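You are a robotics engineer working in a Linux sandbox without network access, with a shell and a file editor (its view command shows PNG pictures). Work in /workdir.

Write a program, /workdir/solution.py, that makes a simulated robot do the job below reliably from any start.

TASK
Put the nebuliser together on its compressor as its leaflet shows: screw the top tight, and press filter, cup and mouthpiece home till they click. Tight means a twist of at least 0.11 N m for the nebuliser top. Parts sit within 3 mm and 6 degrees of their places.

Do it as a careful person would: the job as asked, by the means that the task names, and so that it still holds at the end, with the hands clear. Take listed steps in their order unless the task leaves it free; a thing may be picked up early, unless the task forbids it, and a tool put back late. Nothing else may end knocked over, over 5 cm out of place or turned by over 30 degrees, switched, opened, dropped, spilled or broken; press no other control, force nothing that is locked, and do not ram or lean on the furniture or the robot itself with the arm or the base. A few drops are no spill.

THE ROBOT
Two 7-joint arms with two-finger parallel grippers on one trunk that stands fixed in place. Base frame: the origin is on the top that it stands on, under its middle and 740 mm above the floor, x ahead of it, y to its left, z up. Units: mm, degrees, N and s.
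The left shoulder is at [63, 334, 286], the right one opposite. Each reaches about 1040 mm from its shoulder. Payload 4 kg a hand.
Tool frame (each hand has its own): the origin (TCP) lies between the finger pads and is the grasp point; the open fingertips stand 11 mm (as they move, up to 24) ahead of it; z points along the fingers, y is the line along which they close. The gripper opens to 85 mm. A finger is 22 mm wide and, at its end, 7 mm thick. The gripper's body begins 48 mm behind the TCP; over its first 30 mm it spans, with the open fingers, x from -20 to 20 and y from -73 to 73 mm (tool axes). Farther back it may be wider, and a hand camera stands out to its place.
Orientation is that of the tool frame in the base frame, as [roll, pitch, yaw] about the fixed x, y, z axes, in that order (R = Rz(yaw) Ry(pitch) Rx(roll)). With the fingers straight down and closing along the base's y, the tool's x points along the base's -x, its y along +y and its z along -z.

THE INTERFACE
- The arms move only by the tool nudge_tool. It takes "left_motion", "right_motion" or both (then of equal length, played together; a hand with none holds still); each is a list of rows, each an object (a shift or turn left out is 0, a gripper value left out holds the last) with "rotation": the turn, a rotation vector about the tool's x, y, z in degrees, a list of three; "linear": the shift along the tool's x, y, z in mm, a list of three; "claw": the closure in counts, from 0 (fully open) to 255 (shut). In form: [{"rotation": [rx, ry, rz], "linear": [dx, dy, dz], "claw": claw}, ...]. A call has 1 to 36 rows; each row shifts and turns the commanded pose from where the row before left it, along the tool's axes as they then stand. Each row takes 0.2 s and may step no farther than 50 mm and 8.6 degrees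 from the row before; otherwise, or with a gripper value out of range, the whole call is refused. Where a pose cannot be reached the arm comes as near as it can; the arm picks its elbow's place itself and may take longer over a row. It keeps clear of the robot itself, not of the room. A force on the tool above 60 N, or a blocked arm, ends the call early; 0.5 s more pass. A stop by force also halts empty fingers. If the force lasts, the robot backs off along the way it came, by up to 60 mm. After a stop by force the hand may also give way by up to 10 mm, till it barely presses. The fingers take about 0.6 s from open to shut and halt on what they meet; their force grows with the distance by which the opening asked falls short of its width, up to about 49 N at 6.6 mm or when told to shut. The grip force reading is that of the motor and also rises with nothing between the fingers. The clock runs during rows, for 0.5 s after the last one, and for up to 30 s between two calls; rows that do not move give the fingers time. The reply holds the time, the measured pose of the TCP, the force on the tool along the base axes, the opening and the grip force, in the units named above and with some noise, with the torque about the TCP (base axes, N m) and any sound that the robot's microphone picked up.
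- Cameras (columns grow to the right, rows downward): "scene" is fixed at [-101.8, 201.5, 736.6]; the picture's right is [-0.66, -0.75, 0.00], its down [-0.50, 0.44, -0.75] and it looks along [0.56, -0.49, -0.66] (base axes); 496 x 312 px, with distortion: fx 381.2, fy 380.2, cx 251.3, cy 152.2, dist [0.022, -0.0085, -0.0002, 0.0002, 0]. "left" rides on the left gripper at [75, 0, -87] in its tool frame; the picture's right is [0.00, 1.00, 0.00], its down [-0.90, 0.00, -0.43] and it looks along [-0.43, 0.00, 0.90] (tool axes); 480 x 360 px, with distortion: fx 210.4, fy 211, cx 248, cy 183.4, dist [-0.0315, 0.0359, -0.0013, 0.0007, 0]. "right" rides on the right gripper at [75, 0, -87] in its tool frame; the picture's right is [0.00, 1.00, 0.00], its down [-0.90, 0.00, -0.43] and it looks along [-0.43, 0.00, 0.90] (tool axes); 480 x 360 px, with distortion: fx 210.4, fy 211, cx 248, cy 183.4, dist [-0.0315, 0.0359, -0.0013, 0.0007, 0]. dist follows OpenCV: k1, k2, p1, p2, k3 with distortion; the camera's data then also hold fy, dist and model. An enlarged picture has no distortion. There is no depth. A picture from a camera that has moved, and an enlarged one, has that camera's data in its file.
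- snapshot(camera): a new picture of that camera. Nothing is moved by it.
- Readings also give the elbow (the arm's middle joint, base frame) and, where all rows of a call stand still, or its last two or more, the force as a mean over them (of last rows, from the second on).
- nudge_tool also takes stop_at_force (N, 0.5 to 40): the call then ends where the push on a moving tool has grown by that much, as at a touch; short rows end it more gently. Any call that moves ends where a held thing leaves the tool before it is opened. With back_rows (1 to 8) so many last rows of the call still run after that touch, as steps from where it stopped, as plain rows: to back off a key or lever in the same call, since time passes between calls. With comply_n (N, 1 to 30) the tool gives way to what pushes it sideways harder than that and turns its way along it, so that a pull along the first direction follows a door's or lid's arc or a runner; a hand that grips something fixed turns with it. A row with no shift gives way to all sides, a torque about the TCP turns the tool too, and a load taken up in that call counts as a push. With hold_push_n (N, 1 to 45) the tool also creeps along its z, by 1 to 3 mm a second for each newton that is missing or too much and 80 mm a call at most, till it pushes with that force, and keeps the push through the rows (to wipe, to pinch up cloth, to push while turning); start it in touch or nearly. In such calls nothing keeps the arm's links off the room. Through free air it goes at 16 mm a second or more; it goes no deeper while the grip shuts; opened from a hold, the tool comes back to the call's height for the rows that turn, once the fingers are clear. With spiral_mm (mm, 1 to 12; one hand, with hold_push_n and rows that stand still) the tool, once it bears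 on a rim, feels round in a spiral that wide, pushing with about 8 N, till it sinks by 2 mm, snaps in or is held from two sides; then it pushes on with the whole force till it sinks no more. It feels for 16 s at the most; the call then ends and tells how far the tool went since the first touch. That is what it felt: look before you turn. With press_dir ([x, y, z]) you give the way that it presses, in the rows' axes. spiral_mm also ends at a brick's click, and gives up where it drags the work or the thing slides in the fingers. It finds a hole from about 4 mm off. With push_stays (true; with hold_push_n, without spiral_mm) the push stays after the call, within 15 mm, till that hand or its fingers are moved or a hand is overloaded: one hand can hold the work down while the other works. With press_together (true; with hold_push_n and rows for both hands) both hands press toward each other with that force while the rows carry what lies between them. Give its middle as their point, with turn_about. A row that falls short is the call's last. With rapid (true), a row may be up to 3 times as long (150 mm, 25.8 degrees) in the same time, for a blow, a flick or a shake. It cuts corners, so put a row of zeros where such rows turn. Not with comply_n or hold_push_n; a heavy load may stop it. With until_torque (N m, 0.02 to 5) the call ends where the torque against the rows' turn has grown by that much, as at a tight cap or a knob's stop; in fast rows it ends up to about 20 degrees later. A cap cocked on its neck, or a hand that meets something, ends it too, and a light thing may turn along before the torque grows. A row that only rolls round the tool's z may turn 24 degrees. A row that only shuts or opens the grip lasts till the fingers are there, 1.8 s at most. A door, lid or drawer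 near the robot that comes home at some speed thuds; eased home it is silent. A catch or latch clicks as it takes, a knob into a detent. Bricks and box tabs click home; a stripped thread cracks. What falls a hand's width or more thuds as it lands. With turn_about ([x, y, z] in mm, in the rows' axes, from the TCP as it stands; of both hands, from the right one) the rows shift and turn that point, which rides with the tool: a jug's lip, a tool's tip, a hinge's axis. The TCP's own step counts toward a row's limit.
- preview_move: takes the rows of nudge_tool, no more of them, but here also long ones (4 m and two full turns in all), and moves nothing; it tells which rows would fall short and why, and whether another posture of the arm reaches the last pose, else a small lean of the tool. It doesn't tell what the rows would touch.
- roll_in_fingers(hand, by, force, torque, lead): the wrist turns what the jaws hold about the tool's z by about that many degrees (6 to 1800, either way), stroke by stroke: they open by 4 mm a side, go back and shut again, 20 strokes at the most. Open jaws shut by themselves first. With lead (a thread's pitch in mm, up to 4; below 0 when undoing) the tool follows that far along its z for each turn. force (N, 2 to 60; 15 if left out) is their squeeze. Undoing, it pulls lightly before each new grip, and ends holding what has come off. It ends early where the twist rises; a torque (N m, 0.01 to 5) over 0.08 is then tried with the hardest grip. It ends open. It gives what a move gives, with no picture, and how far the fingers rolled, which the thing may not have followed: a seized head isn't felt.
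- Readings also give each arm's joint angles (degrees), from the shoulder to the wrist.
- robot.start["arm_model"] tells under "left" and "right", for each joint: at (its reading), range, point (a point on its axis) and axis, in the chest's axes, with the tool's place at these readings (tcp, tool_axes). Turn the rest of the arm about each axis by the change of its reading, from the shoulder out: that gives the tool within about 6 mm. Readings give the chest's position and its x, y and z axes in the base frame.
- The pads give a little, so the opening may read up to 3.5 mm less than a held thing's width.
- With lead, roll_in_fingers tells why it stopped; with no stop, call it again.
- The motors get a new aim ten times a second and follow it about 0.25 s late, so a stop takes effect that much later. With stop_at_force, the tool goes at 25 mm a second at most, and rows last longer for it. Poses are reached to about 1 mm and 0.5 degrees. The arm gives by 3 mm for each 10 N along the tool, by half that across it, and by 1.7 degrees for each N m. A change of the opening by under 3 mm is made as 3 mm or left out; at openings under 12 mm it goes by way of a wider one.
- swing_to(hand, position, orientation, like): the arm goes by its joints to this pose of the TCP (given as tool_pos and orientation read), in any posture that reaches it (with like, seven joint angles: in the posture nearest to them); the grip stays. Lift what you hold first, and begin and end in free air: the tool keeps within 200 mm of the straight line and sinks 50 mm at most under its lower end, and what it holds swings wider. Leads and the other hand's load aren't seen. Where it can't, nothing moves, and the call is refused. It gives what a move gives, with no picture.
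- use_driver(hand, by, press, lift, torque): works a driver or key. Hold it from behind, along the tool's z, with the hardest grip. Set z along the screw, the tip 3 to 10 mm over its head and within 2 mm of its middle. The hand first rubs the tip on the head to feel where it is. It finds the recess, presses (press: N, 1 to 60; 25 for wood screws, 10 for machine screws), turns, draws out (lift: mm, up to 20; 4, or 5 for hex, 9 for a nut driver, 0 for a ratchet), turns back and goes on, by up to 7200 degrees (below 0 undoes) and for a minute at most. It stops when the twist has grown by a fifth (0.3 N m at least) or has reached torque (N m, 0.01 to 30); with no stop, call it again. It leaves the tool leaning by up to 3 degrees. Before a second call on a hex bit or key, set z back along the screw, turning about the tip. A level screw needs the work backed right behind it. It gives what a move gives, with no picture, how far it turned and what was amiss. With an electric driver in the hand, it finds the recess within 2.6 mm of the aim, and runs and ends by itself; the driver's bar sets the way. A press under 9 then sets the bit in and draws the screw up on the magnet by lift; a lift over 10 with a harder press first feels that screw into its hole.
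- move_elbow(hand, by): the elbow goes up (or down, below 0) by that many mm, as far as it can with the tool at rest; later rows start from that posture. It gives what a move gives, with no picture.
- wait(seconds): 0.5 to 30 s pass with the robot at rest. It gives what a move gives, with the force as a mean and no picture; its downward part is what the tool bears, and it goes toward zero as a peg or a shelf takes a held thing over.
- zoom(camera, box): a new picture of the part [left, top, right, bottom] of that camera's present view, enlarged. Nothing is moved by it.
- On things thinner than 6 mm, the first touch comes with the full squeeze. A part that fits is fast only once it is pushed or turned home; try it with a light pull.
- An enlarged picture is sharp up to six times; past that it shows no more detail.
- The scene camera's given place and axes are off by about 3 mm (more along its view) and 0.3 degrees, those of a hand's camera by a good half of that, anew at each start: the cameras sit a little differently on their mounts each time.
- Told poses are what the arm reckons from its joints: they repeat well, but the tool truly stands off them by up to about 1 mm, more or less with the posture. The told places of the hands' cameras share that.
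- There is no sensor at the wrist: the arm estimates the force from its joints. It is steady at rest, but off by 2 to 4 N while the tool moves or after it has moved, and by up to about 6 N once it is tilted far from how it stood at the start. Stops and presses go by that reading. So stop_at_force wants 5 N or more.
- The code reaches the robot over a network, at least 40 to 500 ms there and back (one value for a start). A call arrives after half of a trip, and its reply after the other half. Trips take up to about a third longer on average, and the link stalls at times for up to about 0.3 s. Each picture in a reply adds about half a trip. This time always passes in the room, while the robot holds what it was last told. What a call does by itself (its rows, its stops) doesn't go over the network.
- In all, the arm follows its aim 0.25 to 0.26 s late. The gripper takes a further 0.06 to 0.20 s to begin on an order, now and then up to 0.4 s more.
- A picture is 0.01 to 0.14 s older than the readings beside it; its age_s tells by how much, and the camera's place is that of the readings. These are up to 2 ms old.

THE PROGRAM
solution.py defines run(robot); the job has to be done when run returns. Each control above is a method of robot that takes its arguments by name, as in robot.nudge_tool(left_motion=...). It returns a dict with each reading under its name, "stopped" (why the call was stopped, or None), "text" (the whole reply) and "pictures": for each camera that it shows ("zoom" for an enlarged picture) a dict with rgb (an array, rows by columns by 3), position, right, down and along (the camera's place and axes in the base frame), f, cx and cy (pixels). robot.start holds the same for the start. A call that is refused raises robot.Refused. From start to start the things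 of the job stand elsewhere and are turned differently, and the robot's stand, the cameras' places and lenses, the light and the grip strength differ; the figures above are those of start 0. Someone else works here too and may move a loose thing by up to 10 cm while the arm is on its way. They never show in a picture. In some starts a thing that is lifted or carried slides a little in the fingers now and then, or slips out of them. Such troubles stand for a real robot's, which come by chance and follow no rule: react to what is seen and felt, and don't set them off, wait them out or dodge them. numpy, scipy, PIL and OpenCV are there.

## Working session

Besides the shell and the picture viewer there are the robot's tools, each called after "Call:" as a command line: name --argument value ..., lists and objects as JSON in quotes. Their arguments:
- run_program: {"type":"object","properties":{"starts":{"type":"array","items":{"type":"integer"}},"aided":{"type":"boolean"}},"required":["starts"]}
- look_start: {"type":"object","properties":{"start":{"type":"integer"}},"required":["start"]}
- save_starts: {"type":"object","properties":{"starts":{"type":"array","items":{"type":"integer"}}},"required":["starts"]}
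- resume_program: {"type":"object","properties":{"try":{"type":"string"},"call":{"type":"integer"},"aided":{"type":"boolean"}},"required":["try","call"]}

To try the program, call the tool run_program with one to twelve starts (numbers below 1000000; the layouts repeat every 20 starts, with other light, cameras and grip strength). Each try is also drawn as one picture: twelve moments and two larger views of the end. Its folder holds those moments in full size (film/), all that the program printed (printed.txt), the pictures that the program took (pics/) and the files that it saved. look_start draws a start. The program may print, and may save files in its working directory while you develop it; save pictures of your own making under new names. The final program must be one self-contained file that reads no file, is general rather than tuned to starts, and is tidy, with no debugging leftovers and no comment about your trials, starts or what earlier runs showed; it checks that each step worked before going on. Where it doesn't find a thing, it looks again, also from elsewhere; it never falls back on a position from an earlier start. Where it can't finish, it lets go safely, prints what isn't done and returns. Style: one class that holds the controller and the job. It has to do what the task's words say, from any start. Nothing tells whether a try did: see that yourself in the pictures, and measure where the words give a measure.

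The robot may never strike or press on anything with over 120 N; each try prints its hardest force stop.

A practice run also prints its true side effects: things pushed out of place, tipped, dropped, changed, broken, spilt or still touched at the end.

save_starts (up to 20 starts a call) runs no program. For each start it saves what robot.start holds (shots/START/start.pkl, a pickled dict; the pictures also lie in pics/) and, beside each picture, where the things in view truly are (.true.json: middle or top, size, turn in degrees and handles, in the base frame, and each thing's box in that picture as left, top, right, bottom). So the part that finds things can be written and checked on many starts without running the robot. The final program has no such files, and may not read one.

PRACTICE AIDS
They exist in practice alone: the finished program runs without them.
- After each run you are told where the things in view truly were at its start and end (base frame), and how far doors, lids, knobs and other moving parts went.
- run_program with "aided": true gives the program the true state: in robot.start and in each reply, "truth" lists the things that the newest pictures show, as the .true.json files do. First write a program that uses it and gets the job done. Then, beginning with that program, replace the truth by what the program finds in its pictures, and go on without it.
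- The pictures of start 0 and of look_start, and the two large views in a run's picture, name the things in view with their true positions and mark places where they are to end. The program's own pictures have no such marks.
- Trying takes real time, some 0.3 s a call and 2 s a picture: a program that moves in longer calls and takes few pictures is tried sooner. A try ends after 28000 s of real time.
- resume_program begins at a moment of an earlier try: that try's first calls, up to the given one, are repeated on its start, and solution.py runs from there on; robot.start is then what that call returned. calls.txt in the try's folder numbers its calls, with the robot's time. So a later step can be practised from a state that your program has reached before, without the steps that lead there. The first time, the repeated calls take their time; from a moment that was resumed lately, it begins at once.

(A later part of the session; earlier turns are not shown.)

View /workdir/view/scenes0.png

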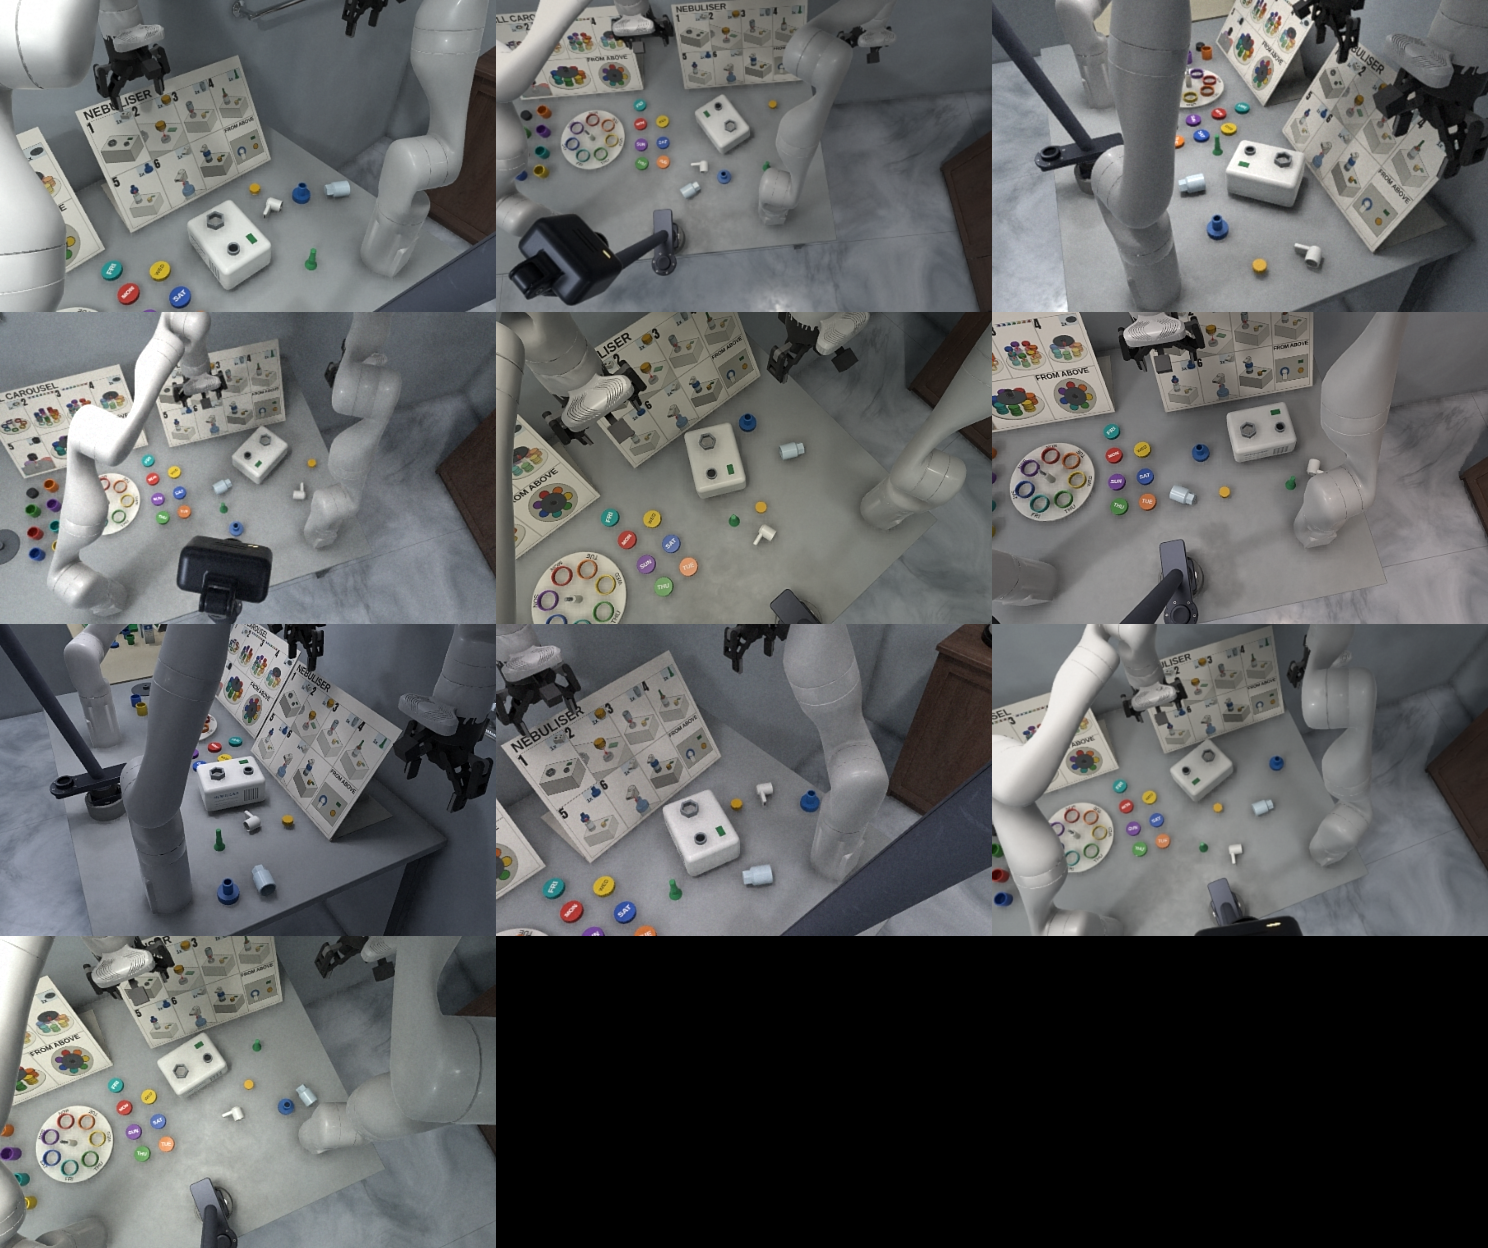

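View /workdir/view/scenes1.png

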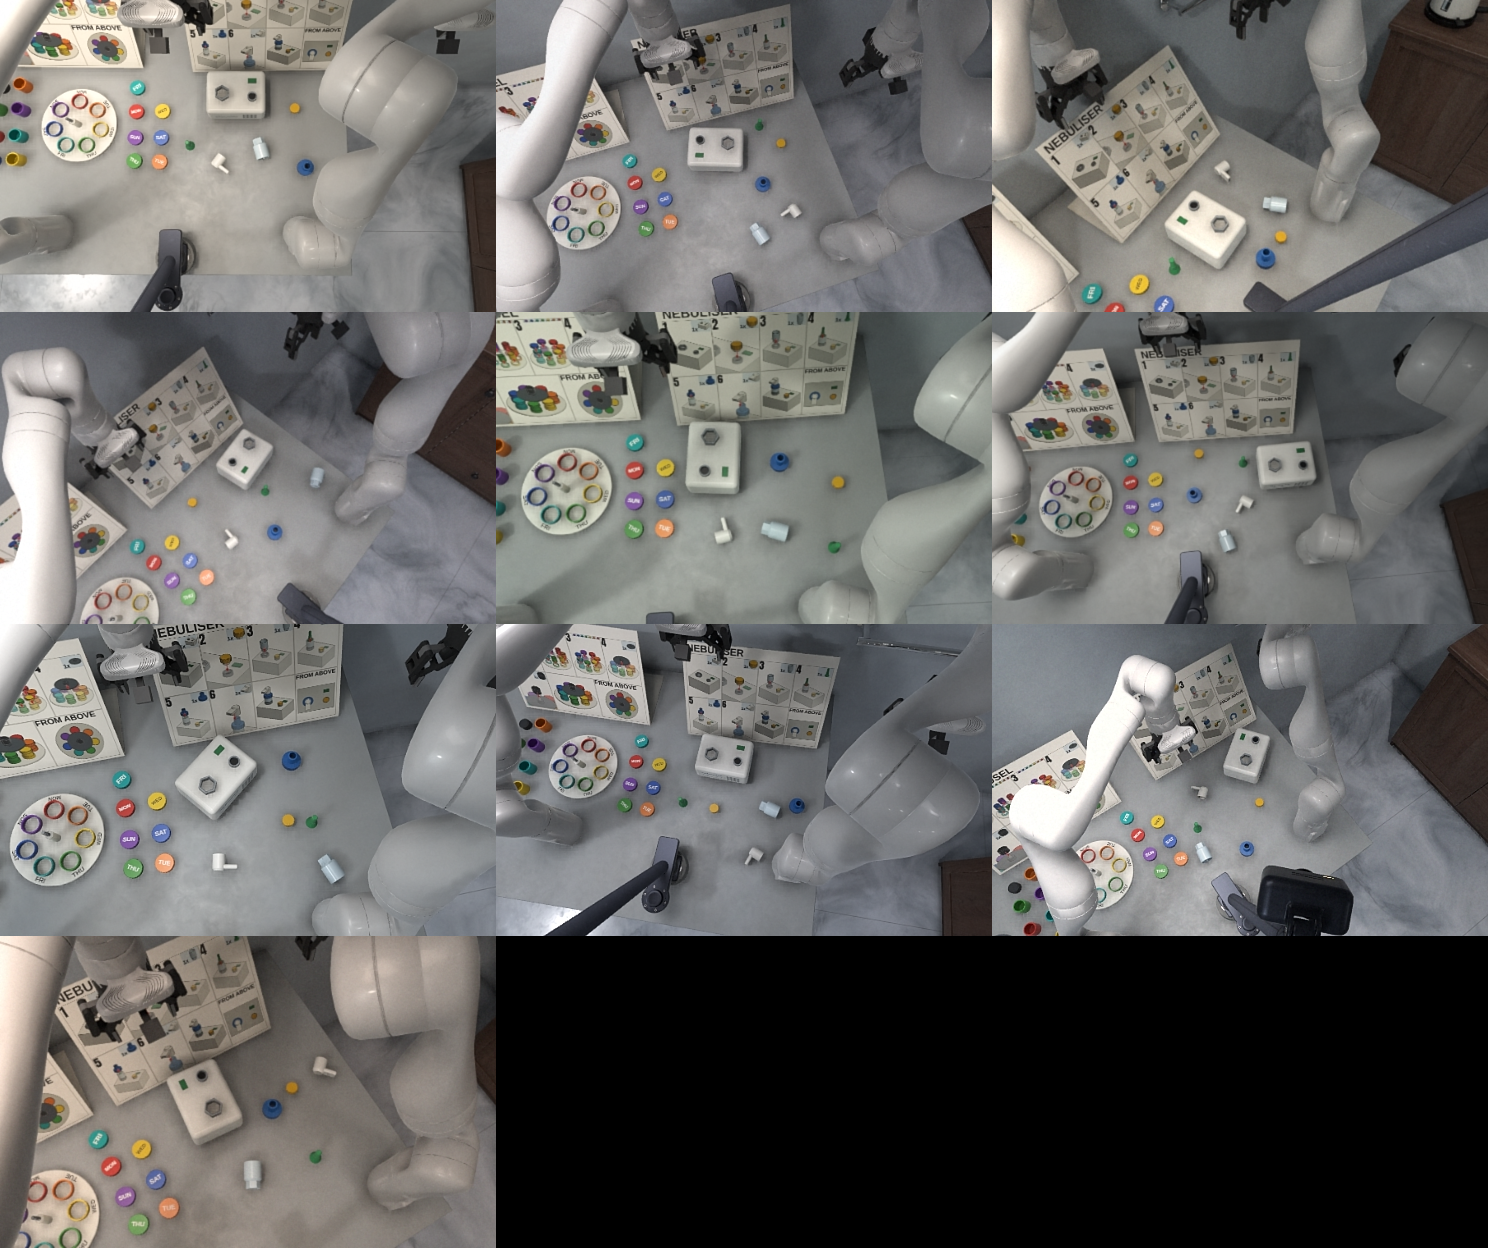

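```bash
cd /workdir; cat > solution.py <<'E'
import numpy as np, time
from PIL import Image
def run(robot):
    print([m for m in dir(robot) if not m.startswith('_')])
    r=robot.swing_to(hand='left',position=[420,-160,270],orientation=[180,-10,0])
    print(r['text'])
    r=robot.snapshot(camera='left')
    print(r['text']); print(r.keys())
    for i,b in enumerate([[80,90,170,160],[120,75,210,145],[160,65,250,135],[100,150,190,220],[140,135,230,205],[190,110,280,180],[180,195,280,295],[240,170,360,230]]):
        t=time.time()
        r=robot.zoom(camera='scene',box=b)
        p=r['pictures']['zoom']
        print(time.time()-t,{a:(b if a!='rgb' else b.shape) for a,b in p.items()})
    print(r['text'])
    r=robot.nudge_tool(right_motion=[{'linear':[0,0,5]}])
    print(r['text'], r['pictures'].keys())
E
```

```text
(no output)
```

Call:
run_program --starts '[0]' --aided true

```text
start 0: the program ran to its end; ended at 13 s after 11 calls; force stops 0; side effects: none; picture: runs/003_start0/film.png
truly, at the start (base frame, mm): nebuliser compressor middle [290.0, -84.0, 46.0], turned 175.0 degrees; green baffle middle [149.0, -197.0, 28.0], turned -155.0 degrees; yellow air filter middle [387.0, -247.0, 11.0], turned 34.0 degrees; medicine cup middle [245.0, -399.0, 19.0], turned 28.0 degrees; nebuliser top middle [296.0, -324.0, 23.0], turned -173.0 degrees; white mouthpiece middle [311.0, -236.0, 13.0], turned 115.0 degrees; nebuliser leaflet middle [560.0, -161.0, 133.0], turned -95.0 degrees; yellow pot lid middle [350.0, 57.0, 6.0], turned -65.0 degrees; teal pot lid middle [419.0, 133.0, 6.0], turned -54.0 degrees; red pot lid middle [348.0, 132.0, 6.0], turned -76.0 degrees; blue pot lid middle [273.0, 58.0, 6.0], turned -87.0 degrees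; purple pot lid middle [272.0, 131.0, 6.0], turned -98.0 degrees
truly, at the end (base frame, mm): nebuliser compressor middle [290.0, -84.0, 46.0], turned 175.0 degrees; green baffle middle [149.0, -197.0, 28.0], turned -155.0 degrees; yellow air filter middle [387.0, -247.0, 11.0], turned 34.0 degrees; medicine cup middle [245.0, -399.0, 19.0], turned 28.0 degrees; nebuliser top middle [296.0, -324.0, 23.0], turned -173.0 degrees; white mouthpiece middle [311.0, -236.0, 13.0], turned 115.0 degrees; nebuliser leaflet middle [560.0, -161.0, 133.0], turned -95.0 degrees; yellow pot lid middle [350.0, 57.0, 6.0], turned -65.0 degrees; blue pot lid middle [273.0, 58.0, 6.0], turned -87.0 degrees; teal pot lid middle [419.0, 133.0, 6.0], turned -54.0 degrees; red pot lid middle [348.0, 132.0, 6.0], turned -76.0 degrees; purple pot lid middle [272.0, 131.0, 6.0], turned -98.0 degrees; green pot lid middle [206.0, 130.0, 6.0], turned -120.0 degrees
_s': 0.091, 'rgb': (312, 496, 3)}
0.3704395294189453 {'position': array([-101.8,  201.5,  736.6]), 'right': array([-0.6616, -0.7498,  0.    ]), 'down': array([-0.4975,  0.4389, -0.7482]), 'along': array([ 0.5611, -0.495 , -0.6634]), 'f': 1693.8, 'cx': 453.5, 'cy': 388.0, 'age_s': 0.117, 'rgb': (312, 496, 3)}
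0.32773327827453613 {'position': array([-101.8,  201.5,  736.6]), 'right': array([-0.6616, -0.7498,  0.    ]), 'down': array([-0.4975,  0.4389, -0.7482]), 'along': array([ 0.5611, -0.495 , -0.6634]), 'f': 1693.8, 'cx': 719.1, 'cy': 9.8, 'age_s': 0.067, 'rgb': (312, 496, 3)}
0.34220242500305176 {'position': array([-101.8,  201.5,  736.6]), 'right': array([-0.6616, -0.7498,  0.    ]), 'down': array([-0.4975,  0.4389, -0.7482]), 'along': array([ 0.5611, -0.495 , -0.6634]), 'f': 1693.8, 'cx': 542.2, 'cy': 76.4, 'age_s': 0.094, 'rgb': (312, 496, 3)}
0.3331878185272217 {'position': array([-101.8,  201.5,  736.6]), 'right': array([-0.6616, -0.7498,  0.    ]), 'down': array([-0.4975,  0.4389, -0.7482]), 'along': array([ 0.5611, -0.495 , -0.6634]), 'f': 1691.8, 'cx': 320.2, 'cy': 187.7, 'age_s': 0.054, 'rgb': (312, 496, 3)}
0.38940978050231934 {'position': array([-101.8,  201.5,  736.6]), 'right': array([-0.6616, -0.7498,  0.    ]), 'down': array([-0.4975,  0.4389, -0.7482]), 'along': array([ 0.5611, -0.495 , -0.6634]), 'f': 1189.0, 'cx': 314.3, 'cy': -133.9, 'age_s': 0.091, 'rgb': (312, 496, 3)}
0.3312187194824219 {'position': array([-101.8,  201.5,  736.6]), 'right': array([-0.6616, -0.7498,  0.    ]), 'down': array([-0.4975,  0.4389, -0.7482]), 'along': array([ 0.5611, -0.495 , -0.6634]), 'f': 1577.9, 'cx': 46.7, 'cy': -42.4, 'age_s': 0.118, 'rgb': (312, 496, 3)}
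4.14 times; it has an f, cx and cy of its own
clock: 12.6
left_tool_pos: [420.2, -160.1, 269.9]
left_orientation: [-180.0, -10.0, 0.1]
left_ft_force: [0.7, -1.2, 0.2]
left_ft_torque: [0.31, 0.26, -0.01]
left_width: 85.1
left_gripper_force: 0.0
left_joint angles: [70.0, 40.2, 26.7, 58.4, -9.4, 78.1, -48.6]
left_elbow: [158.9, 75.1, 605.0]
right_tool_pos: [390.9, -600.6, 336.4]
right_orientation: [180.0, 0.0, -180.0]
right_ft_force: [-0.1, 0.5, 0.5]
right_ft_torque: [0.07, -0.11, 0.16]
right_width: 85.1
right_gripper_force: 0.1
right_joint angles: [-29.3, 16.0, 14.0, 82.4, -3.8, 82.1, -136.7]
right_elbow: [160.2, -392.0, 690.3]
right joints allow a turn about the tool's z of: [40.0, -330.0]
chest position: [0.1, 0.1, 285.7]
chest axes: [[1.0, 0.0, 0.0], [0.0, 1.0, 0.0], [0.0, 0.0, 1.0]] dict_keys([])
```

```bash
cd /workdir; ls -R runs/003_start0 | head -80; head -c 3500 runs/003_start0/printed.txt; cat runs/003_start0/calls.txt
```

```text
runs/003_start0:
calls.txt
film
film.png
pics
printed.txt
solution.py

runs/003_start0/film:
00_0s.png
01_0s.png
02_0s.png
03_10s.png
04_10s.png
05_10s.png
06_10s.png
07_10s.png
08_10s.png
09_13s.png
10_13s.png
11_13s.png

runs/003_start0/pics:
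000_left.json
000_left.png
000_right.json
000_right.png
000_scene.json
000_scene.png
003_left.json
003_left.png
004_zoom.json
004_zoom.png
005_zoom.json
005_zoom.png
006_zoom.json
006_zoom.png
007_zoom.json
007_zoom.png
008_zoom.json
008_zoom.png
009_zoom.json
009_zoom.png
010_zoom.json
010_zoom.png
011_zoom.json
011_zoom.png
['Refused', 'start']
clock: 10.3
left_tool_pos: [420.2, -160.1, 269.9]
left_orientation: [-180.0, -10.0, 0.1]
left_ft_force: [0.9, -1.1, 0.3]
left_ft_torque: [0.31, 0.28, 0.0]
left_width: 85.1
left_gripper_force: 0.0
left_joint angles: [70.0, 40.2, 26.8, 58.4, -9.4, 78.1, -48.6]
left_elbow: [158.9, 74.0, 605.2]
right_tool_pos: [390.7, -600.5, 341.7]
right_orientation: [180.0, 0.0, -180.0]
right_ft_force: [0.1, 0.0, 0.0]
right_ft_torque: [0.0, 0.03, 0.0]
right_width: 85.1
right_gripper_force: 0.0
right_joint angles: [-29.3, 15.9, 13.9, 81.6, -3.8, 83.0, -136.8]
right_elbow: [159.0, -391.9, 690.1]
chest position: [0.1, 0.1, 285.7]
chest axes: [[1.0, 0.0, 0.0], [0.0, 1.0, 0.0], [0.0, 0.0, 1.0]]
taken
dict_keys(['stopped', 'text', 'taken', 'truth', 'pictures'])
0.3607511520385742 {'position': array([-101.8,  201.5,  736.6]), 'right': array([-0.6616, -0.7498,  0.    ]), 'down': array([-0.4975,  0.4389, -0.7482]), 'along': array([ 0.5611, -0.495 , -0.6634]), 'f': 1695.8, 'cx': 808.1, 'cy': 276.8, 'age_s': 0.064, 'rgb': (312, 496, 3)}
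0.32825160026550293 {'position': array([-101.8,  201.5,  736.6]), 'right': array([-0.6616, -0.7498,  0.    ]), 'down': array([-0.4975,  0.4389, -0.7482]), 'along': array([ 0.5611, -0.495 , -0.6634]), 'f': 1693.8, 'cx': 630.5, 'cy': 343.5, 'age_s': 0.091, 'rgb': (312, 496, 3)}
0.3704395294189453 {'position': array([-101.8,  201.5,  736.6]), 'right': array([-0.6616, -0.7498,  0.    ]), 'down': array([-0.4975,  0.4389, -0.7482]), 'along': array([ 0.5611, -0.495 , -0.6634]), 'f': 1693.8, 'cx': 453.5, 'cy': 388.0, 'age_s': 0.117, 'rgb': (312, 496, 3)}
0.32773327827453613 {'position': array([-101.8,  201.5,  736.6]), 'right': array([-0.6616, -0.7498,  0.    ]), 'down': array([-0.4975,  0.4389, -0.7482]), 'along': array([ 0.5611, -0.495 , -0.6634]), 'f': 1693.8, 'cx': 719.1, 'cy': 9.8, 'age_s': 0.067, 'rgb': (312, 496, 3)}
0.34220242500305176 {'position': array([-101.8,  201.5,  736.6]), 'right': array([-0.6616, -0.7498,  0.    ]), 'down': array([-0.4975,  0.4389, -0.7482]), 'along': array([ 0.5611, -0.495 , -0.6634]), 'f': 1693.8, 'cx': 542.2, 'cy': 76.4, 'age_s': 0.094, 'rgb': (312, 496, 3)}
0.3331878185272217 {'position': array([-101.8,  201.5,  736.6]), 'right': array([-0.6616, -0.7498,  0.    ]), 'down': array([-0.4975,  0.4389, -0.7482]), 'along': array([ 0.5611, -0.495 , -0.6634]), 'f': 1691.8, 'cx': 320.2, 'cy': 187.7, 'age_s': 0.054, 'rgb': (312, 496, 3)}
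0.38940978050231934 {'position': array([-101.8,  201.5,  736.6]), 'right': array([-0.6616, -0.7498,  0.    ]), 'down': array([-0.4975,  0.4389, -0.7482]), 'along': array([ 0.5611, -0.495 , -0.6634]), 'f': 1189.0, 'cx': 314.3, 'cy': -133.9, 'age_s': 0.091, 'rgb': (312, 496, 3)}
0.3312187194824219 {'position': array([-101.8,  201.5,  736.6]), 'right': array([-0.6616, -0.7498,  0.    ]), 'down': array([-0.4975,  0.4389, -0.7482]), 'along': array([ 0.5611, -0.495 , -0.6634]), 'f': 1577.9, 'cx': 46.7, 'cy': -42.4, 'age_s': 0.118, 'rgb': (312, 496, 3)}
4.14 times; it has an f, cx and cy of its own
clock: 12.6
left_tool_pos: [420.2, -160.1, 269.9]
left_orientation: [-180.0, -10.0, 0.1]
left_ft_force: [0.7, -1.2, 0.2]
left_ft_torque: [0.31, 0.26, -0.01]
left_width: 85.1
left_gripper_force: 0.0
left_joint angles: [70.0, 40.2, 26.7, 58.4, -9.4, 78.1, -48.6]
left_elbow: [158.9, 75.1, 605.0]
right_tool_pos: [390.9, -600.6, 336.4]
right_orientation: [180.0, 0.0, -180.0]
right_ft_force: [-0.1, 0.5, 0.5]
right_ft_torque: [0.07, -0.11, 0.16]
right_width: 85.1
right_gripper_fo1 10.3 s swing_to
2 10.4 s snapshot
3 10.6 s zoom
4 10.7 s zoom
5 10.9 s zoom
6 11.0 s zoom
7 11.2 s zoom
8 11.4 s zoom
9 11.5 s zoom
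10 11.7 s zoom
11 12.6 s nudge_tool
```

View /workdir/runs/003_start0/film.png

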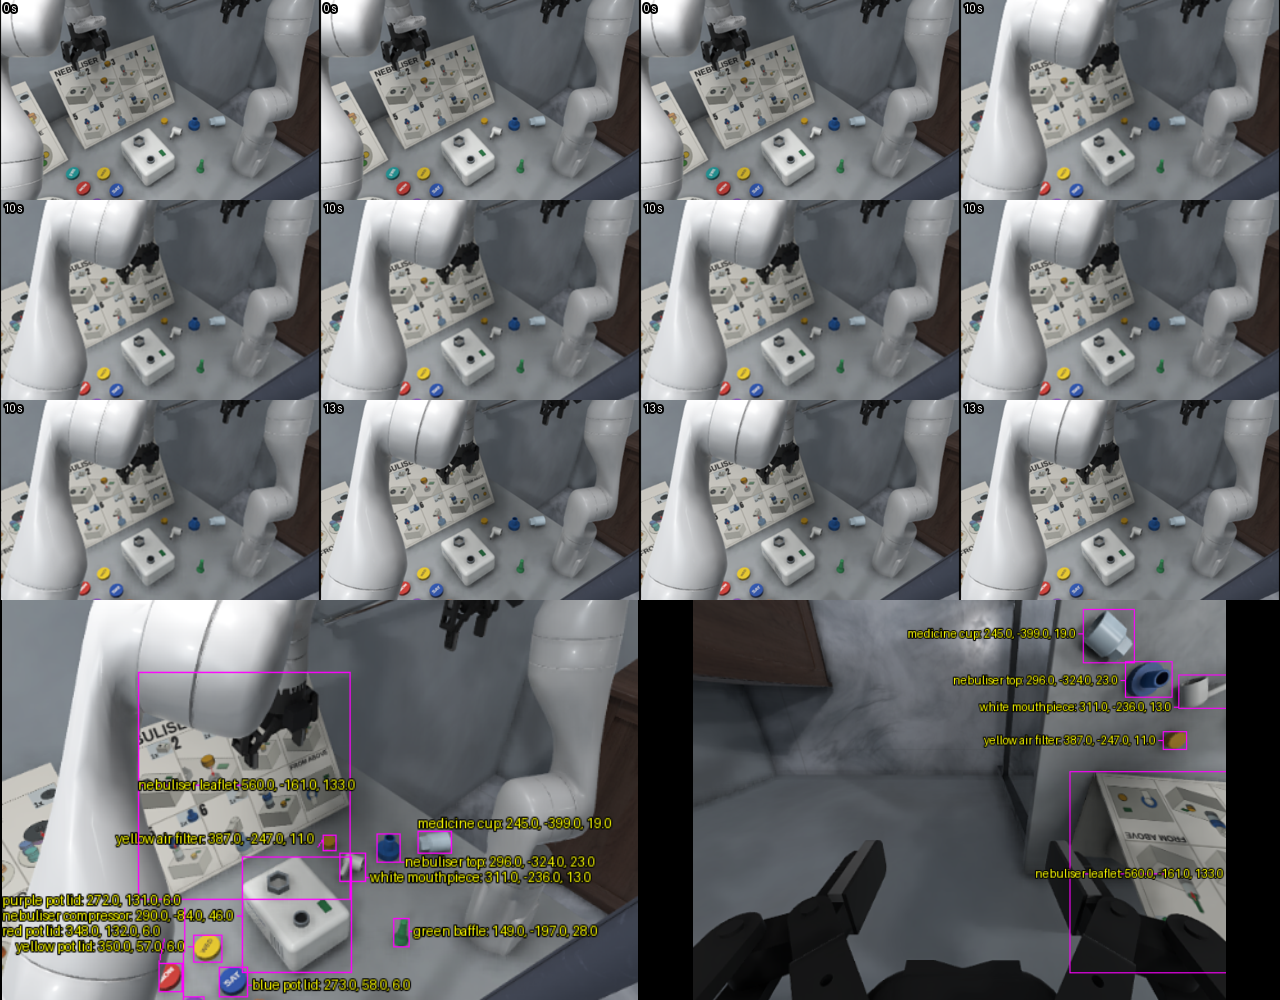

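```bash
cd /workdir; mkdir -p dev; cat > dev/base.py <<'E'
import numpy as np, time, pickle
from scipy.spatial.transform import Rotation as Rot
def rz(a): return Rot.from_euler('z',a,degrees=True).as_matrix()
def ry(a): return Rot.from_euler('y',a,degrees=True).as_matrix()
def rx(a): return Rot.from_euler('x',a,degrees=True).as_matrix()
DOWN=np.diag([-1.,1,-1])
def tool(yaw,tilt=0):
    "fingers down, leaning by tilt toward heading yaw; camera on the side opposite the heading"
    return rz(yaw)@ry(-tilt)@DOWN
def proj(p,X):
    d=np.asarray(X,float)-p['position']
    x=d@p['right']/(d@p['along']); y=d@p['down']/(d@p['along'])
    if 'dist' in p:
        k1,k2,p1,p2,k3=p['dist']; r=x*x+y*y; s=1+k1*r+k2*r*r+k3*r**3
        x,y=x*s+2*p1*x*y+p2*(r+2*x*x), y*s+p1*(r+2*y*y)+2*p2*x*y
    return np.stack([p['f']*x+p['cx'],p.get('fy',p['f'])*y+p['cy']],-1)
class Base:
    def __init__(s,robot):
        s.r=robot; s.last=dict(robot.start); s.saved={}
    def upd(s,r):
        s.last.update(r); return r
    def pose(s,h):
        return np.array(s.last[h+'_tool_pos'],float),Rot.from_euler('xyz',s.last[h+'_orientation'],degrees=True).as_matrix()
    def rows(s,h,p,R=None,step=35,dang=8,claw=None):
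        p0,R0=s.pose(h)
        if R is None: R=R0
        rv=Rot.from_matrix(R0.T@R).as_rotvec(degrees=True)
        d=np.asarray(p,float)-p0
        n=max(1,int(np.ceil(max(np.linalg.norm(d)/step,np.linalg.norm(rv)/dang))))
        rows=[]
        for i in range(n):
            Ri=R0@Rot.from_rotvec(rv*i/n,degrees=True).as_matrix()
            row={'linear':(Ri.T@d/n).tolist(),'rotation':(rv/n).tolist()}
            if claw is not None: row['claw']=claw
            rows.append(row)
        return rows
    def move(s,h,p,R=None,step=35,dang=8,claw=None,**kw):
        rows=s.rows(h,p,R,step,dang,claw)
        for i in range(0,len(rows),36):
            r=s.upd(s.r.nudge_tool(**{h+'_motion':rows[i:i+36]},**kw))
            if r['stopped']: break
        q,Q=s.pose(h)
        print('move',h,np.round(p,1),'->',q,s.last[h+'_orientation'],'F',s.last[h+'_ft_force'],'w',s.last[h+'_width'],s.last[h+'_joint angles'],r['stopped'])
        return r
    def snap(s,c,name=None):
        r=s.r.snapshot(camera=c); p=r['pictures'][c]
        if name: s.saved[name]=dict(p,truth=r.get('truth'))
        return p
    def zoom(s,c,box,name=None):
        r=s.r.zoom(camera=c,box=[float(b) for b in box]); p=r['pictures']['zoom']
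        if name: s.saved[name]=dict(p,truth=r.get('truth'))
        return p
    def zoom_at(s,c,X,size,name=None):
        p0,R0=s.pose(c)
        cam=dict(position=p0+R0@[75,0,-87],right=R0@[0,1,0],down=R0@[-.9028,0,-.43],along=R0@[-.43,0,.9028],f=210.4,cx=248,cy=183.4)
        u,v=proj(cam,X); w=size/((np.asarray(X)-cam['position'])@cam['along'])*210.4/2
        return s.zoom(c,[max(0,u-w*4/3),max(0,v-w),min(480,u+w*4/3),min(360,v+w)],name)
    def dump(s):
        pickle.dump(s.saved,open('saved.pkl','wb'))
E
cat > dev/e1.py <<'E'
def run(robot):
    b=Base(robot)
    T={t['name']:t for t in robot.start['truth']} if isinstance(robot.start['truth'],list) else None
    print(robot.start['truth'])
    b.move('left',[400,-160,330],tool(0,0))
    b.move('left',[380,-160,270],tool(-5,30))
    b.snap('left')
    for v in (50,140):
        for u in (80,160,240,320):
            b.zoom('left',[u-20,v,u+120,v+105])
    b.move('left',[400,100,330],tool(0,0))
    b.move('right',[330,-300,250],tool(0,0))
    b.snap('right')
    for n,c in dict(cup=[245,-399,19],top=[296,-324,23],mouth=[311,-236,13],filt=[387,-247,11]).items():
        b.move('right',[c[0]+10,c[1],110],tool(0,0))
        b.zoom_at('right',c,80,n)
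    b.move('right',[300,-84,170],tool(0,0))
    b.snap('right')
    b.zoom_at('right',[290,-84,80],170,'comp')
    b.dump()
E
cat dev/base.py dev/e1.py > solution.py
```

```text
(no output)
```

Call:
run_program --starts '[0]' --aided true

```text
start 0: the program ran to its end; ended at 22 s after 25 calls; force stops 0; side effects: none; picture: runs/004_start0/film.png
truly, at the start (base frame, mm): nebuliser compressor middle [290.0, -84.0, 46.0], turned 175.0 degrees; green baffle middle [149.0, -197.0, 28.0], turned -155.0 degrees; yellow air filter middle [387.0, -247.0, 11.0], turned 34.0 degrees; medicine cup middle [245.0, -399.0, 19.0], turned 28.0 degrees; nebuliser top middle [296.0, -324.0, 23.0], turned -173.0 degrees; white mouthpiece middle [311.0, -236.0, 13.0], turned 115.0 degrees; nebuliser leaflet middle [560.0, -161.0, 133.0], turned -95.0 degrees; yellow pot lid middle [350.0, 57.0, 6.0], turned -65.0 degrees; teal pot lid middle [419.0, 133.0, 6.0], turned -54.0 degrees; red pot lid middle [348.0, 132.0, 6.0], turned -76.0 degrees; blue pot lid middle [273.0, 58.0, 6.0], turned -87.0 degrees; purple pot lid middle [272.0, 131.0, 6.0], turned -98.0 degrees
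truly, at the end (base frame, mm): nebuliser compressor middle [290.0, -84.0, 46.0], turned 175.0 degrees; green baffle middle [149.0, -197.0, 28.0], turned -155.0 degrees; yellow air filter middle [387.0, -247.0, 11.0], turned 34.0 degrees; medicine cup middle [245.0, -399.0, 19.0], turned 28.0 degrees; nebuliser top middle [296.0, -324.0, 23.0], turned -173.0 degrees; white mouthpiece middle [311.0, -236.0, 13.0], turned 115.0 degrees; blue pot lid middle [273.0, 58.0, 6.0], turned -87.0 degrees; yellow pot lid middle [350.0, 57.0, 6.0], turned -65.0 degrees; orange pot lid middle [204.0, 59.0, 6.0], turned -109.0 degrees; purple pot lid middle [272.0, 131.0, 6.0], turned -98.0 degrees; red pot lid middle [348.0, 132.0, 6.0], turned -76.0 degrees; nebuliser leaflet middle [560.0, -161.0, 133.0], turned -95.0 degrees; green pot lid middle [206.0, 130.0, 6.0], turned -120.0 degrees; teal pot lid middle [419.0, 133.0, 6.0], turned -54.0 degrees; carousel leaflet middle [577.0, 330.0, 133.0], turned -90.0 degrees; carousel base middle [308.0, 290.0, 41.0], turned -90.0 degrees
0, 38.0]}, {'name': 'nebuliser top', 'centre': [296.0, -324.0, 23.0], 'size': [45.0, 45.0, 45.0], 'yaw': -173.0, 'tilt': 0, 'foot_top_z': [0.0, 45.0]}, {'name': 'white mouthpiece', 'centre': [311.0, -236.0, 13.0], 'size': [29.0, 56.0, 36.0], 'yaw': 115.0, 'tilt': 90, 'foot_top_z': [-3.0, 30.0]}, {'name': 'nebuliser leaflet', 'centre': [560.0, -161.0, 133.0], 'size': [420.0, 193.0, 265.0], 'yaw': -95.0, 'tilt': 0, 'foot_top_z': [0.0, 265.0]}, {'name': 'yellow pot lid', 'centre': [350.0, 57.0, 6.0], 'size': [42.0, 42.0, 12.0], 'yaw': -65.0, 'tilt': 0, 'foot_top_z': [0.0, 12.0]}, {'name': 'teal pot lid', 'centre': [419.0, 133.0, 6.0], 'size': [42.0, 42.0, 12.0], 'yaw': -54.0, 'tilt': 0, 'foot_top_z': [0.0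, 12.0]}, {'name': 'red pot lid', 'centre': [348.0, 132.0, 6.0], 'size': [42.0, 42.0, 12.0], 'yaw': -76.0, 'tilt': 0, 'foot_top_z': [0.0, 12.0]}, {'name': 'blue pot lid', 'centre': [273.0, 58.0, 6.0], 'size': [42.0, 42.0, 12.0], 'yaw': -87.0, 'tilt': 0, 'foot_top_z': [0.0, 12.0]}, {'name': 'purple pot lid', 'centre': [272.0, 131.0, 6.0], 'size': [42.0, 42.0, 12.0], 'yaw': -98.0, 'tilt': 0, 'foot_top_z': [0.0, 12.0]}]
move left [ 400 -160  330] -> [ 401.  -160.2  330. ] [-180.0, 0.0, -180.0] F [-0.1, -1.5, -0.2] w 85.1 [55.7, 42.7, 2.1, 39.1, -1.4, 98.2, 125.6] None
move left [ 380 -160  270] -> [ 380.4 -159.7  270.2] [-179.9, 30.2, 174.9] F [-1.2, -2.0, 0.0] w 85.1 [78.8, 30.0, 13.2, 81.4, 24.1, 57.2, 105.9] None
move left [400 100 330] -> [399.3 100.2 330.4] [-179.8, -0.2, -179.7] F [-0.3, -3.6, 0.9] w 85.1 [42.8, 13.7, 11.8, 86.6, -3.1, 80.1, 148.9] None
move right [ 330 -300  250] -> [ 329.7 -299.5  250.2] [-179.9, 0.0, 179.9] F [-0.1, 0.5, -0.2] w 85.1 [84.3, 32.3, 113.8, 120.3, -30.1, 76.0, -138.9] None
move right [ 255 -399  110] -> [ 259.1 -394.2  116.5] [179.9, 0.0, -180.0] F [0.5, 1.8, -1.1] w 85.1 [43.2, 16.6, 75.9, 145.0, -29.5, 34.4, -122.9] None
move right [ 306 -324  110] -> [ 305.9 -323.5  109.8] [-179.9, -0.1, -180.0] F [0.1, 1.0, -0.5] w 85.1 [55.6, 23.8, 70.9, 139.8, -37.8, 38.3, -135.0] None
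move right [ 321 -236  110] -> [ 320.6 -236.   110.4] [-179.9, 0.0, -180.0] F [0.0, 0.9, -0.6] w 85.1 [71.8, 28.5, 70.6, 134.7, -41.1, 43.0, -151.1] None
move right [ 397 -247  110] -> [ 398.2 -247.4  110.5] [179.8, -0.1, -180.0] F [-0.4, 1.3, -0.7] w 85.1 [58.5, 35.1, 64.8, 122.6, -43.2, 49.9, -147.1] None
move right [300 -84 170] -> [297.6 -83.9 169.5] [179.8, 0.2, 180.0] F [-0.5, 0.8, -0.5] w 85.1 [103.2, 45.9, 94.9, 119.4, -48.6, 73.1, -168.2] None
```

```bash
cd /workdir; ls runs/004_start0/pics/*.png; cat > dev/mont.py <<'E'
import sys
from PIL import Image, ImageDraw
def mont(files,out,cols=3,rot=False,scale=1):
    ims=[Image.open(f).convert('RGB') for f in files]
    if rot: ims=[i.rotate(180) for i in ims]
    if scale!=1: ims=[i.resize((int(i.width*scale),int(i.height*scale)),Image.LANCZOS) for i in ims]
    w=max(i.width for i in ims);h=max(i.height for i in ims)
    W=Image.new('RGB',(w*min(cols,len(ims)),h*((len(ims)+cols-1)//cols)))
    for k,(i,f) in enumerate(zip(ims,files)):
        ImageDraw.Draw(i).text((2,2),'/'.join(x for x in f.split('/')[-3:] if x!='pics'),fill=(255,255,0))
        W.paste(i,(w*(k%cols),h*(k//cols)))
    W.save(out)
if __name__=='__main__':
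    a=sys.argv[1:]
    mont(a[4:],a[0],int(a[1]),a[2]=='1',float(a[3]))
E
python3 dev/mont.py view/a.png 3 1 1 $(ls runs/004_start0/pics/*.png | sed -n 4,12p);python3 dev/mont.py view/b.png 3 1 1 $(ls runs/004_start0/pics/*.png | sed -n 13,22p)
```

```text
runs/004_start0/pics/000_left.png
runs/004_start0/pics/000_right.png
runs/004_start0/pics/000_scene.png
runs/004_start0/pics/003_left.png
runs/004_start0/pics/004_zoom.png
runs/004_start0/pics/005_zoom.png
runs/004_start0/pics/006_zoom.png
runs/004_start0/pics/007_zoom.png
runs/004_start0/pics/008_zoom.png
runs/004_start0/pics/009_zoom.png
runs/004_start0/pics/010_zoom.png
runs/004_start0/pics/012_zoom.png
runs/004_start0/pics/016_right.png
runs/004_start0/pics/018_zoom.png
runs/004_start0/pics/020_zoom.png
runs/004_start0/pics/023_zoom.png
runs/004_start0/pics/025_zoom.png
runs/004_start0/pics/027_right.png
runs/004_start0/pics/028_zoom.png
```

View /workdir/view/a.png

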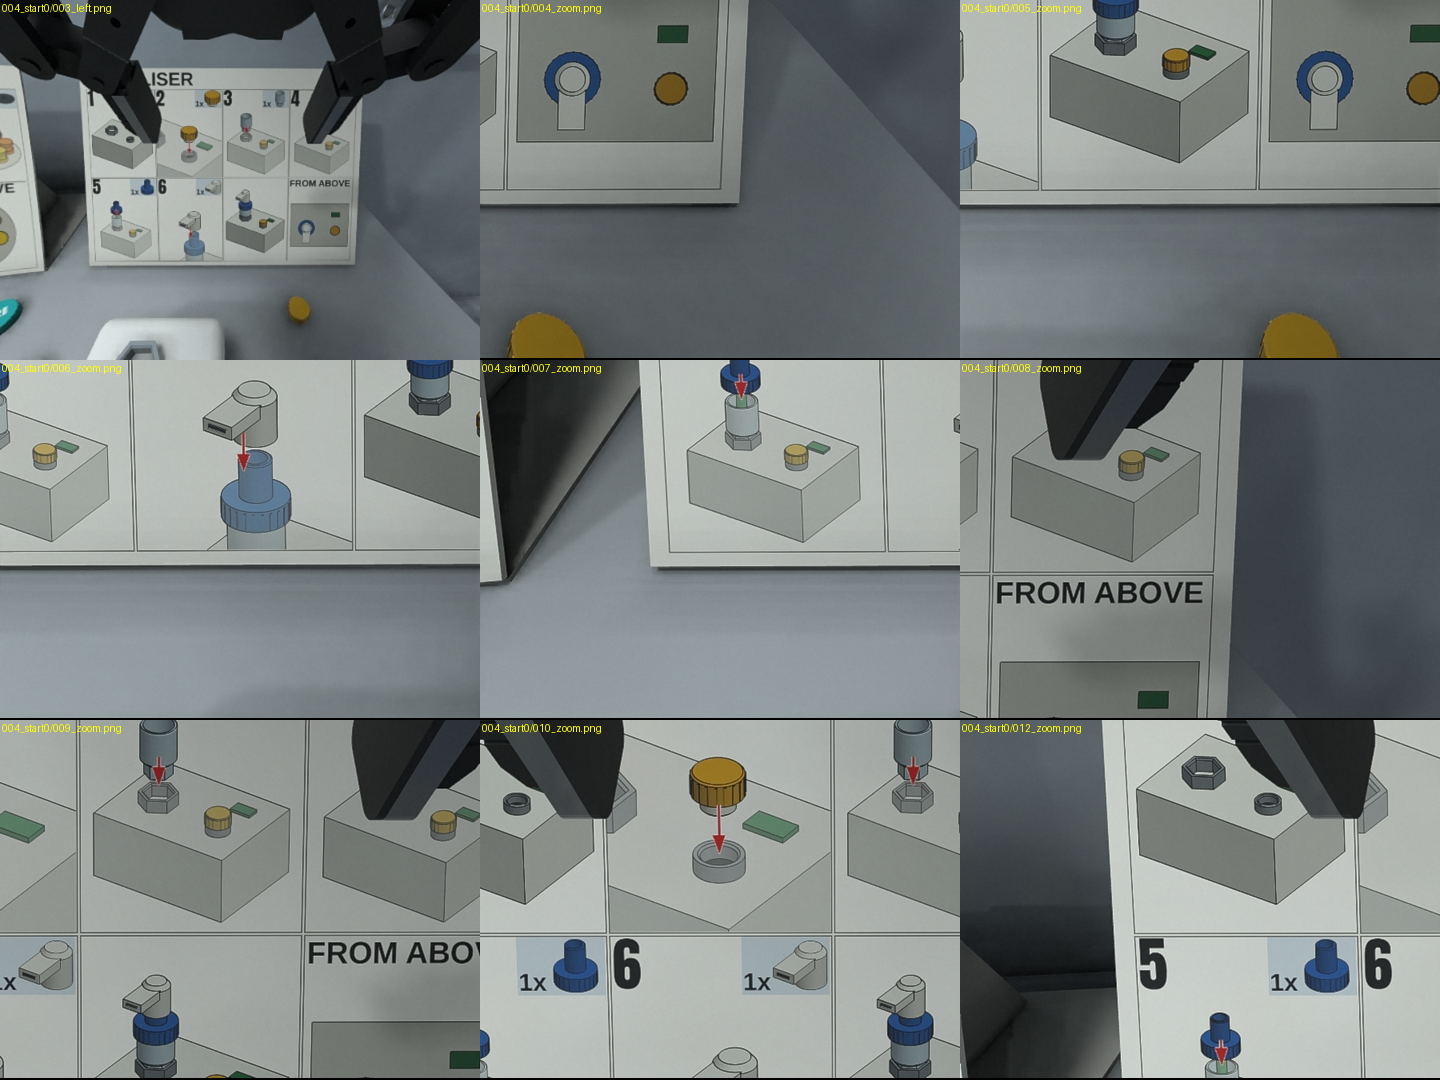

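View /workdir/view/b.png

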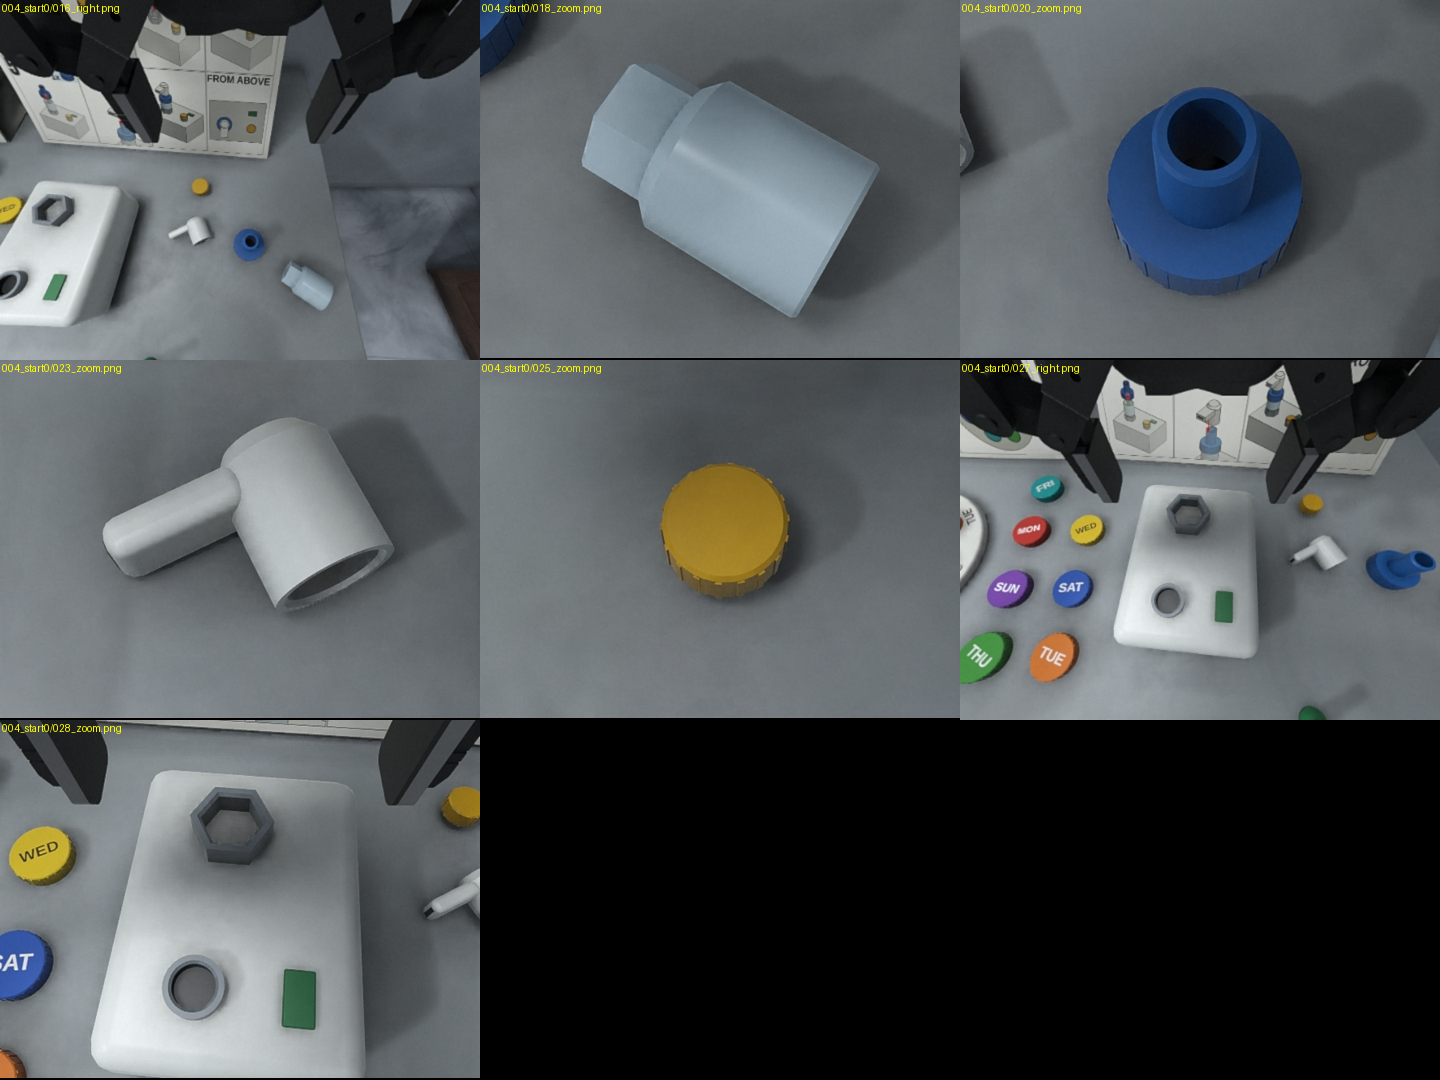

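```bash
cd /workdir; cat > dev/e2.py <<'E'
def run(robot):
    b=Base(robot)
    b.move('left',[400,-160,330],tool(0,0))
    b.move('left',[400,-160,310],tool(-5,35))
    b.zoom('left',[110,140,250,245]); b.zoom('left',[110,150,200,220])
    b.move('left',[330,100,330],tool(0,0))
    b.move('right',[330,-300,300],tool(0,0))
    # left camera looks level along -y
    b.move('left',[330,100,350],tool(-90,0))
    b.move('left',[330,30,440],tool(-90,64.5))
    b.snap('left','g0'); b.zoom_at('left',[330,-300,400],300,'g1')
    b.move('right',[330,-300,300],tool(0,0),claw=255); b.upd(robot.wait(seconds=1))
    b.zoom_at('left',[330,-300,330],130,'g2')
    b.move('right',[330,-300,300],tool(90,0))
    b.zoom_at('left',[330,-300,400],300,'g3')
    for c in (255,180,140,100,60,0):
        b.upd(robot.nudge_tool(right_motion=[{'claw':c}])); print(c,b.last['right_width'],b.last['right_gripper_force'],b.last['clock'])
        b.zoom_at('left',[330,-300,330],130,'c%d'%c)
    b.move('left',[330,100,350],tool(-90,0))
    b.move('left',[330,100,350],tool(-170,0))
    b.move('left',[300,0,400],tool(-180,30))
    b.snap('left','back')
    b.dump()
E
cat dev/base.py dev/e2.py > solution.py
```

```text
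(no output)
```

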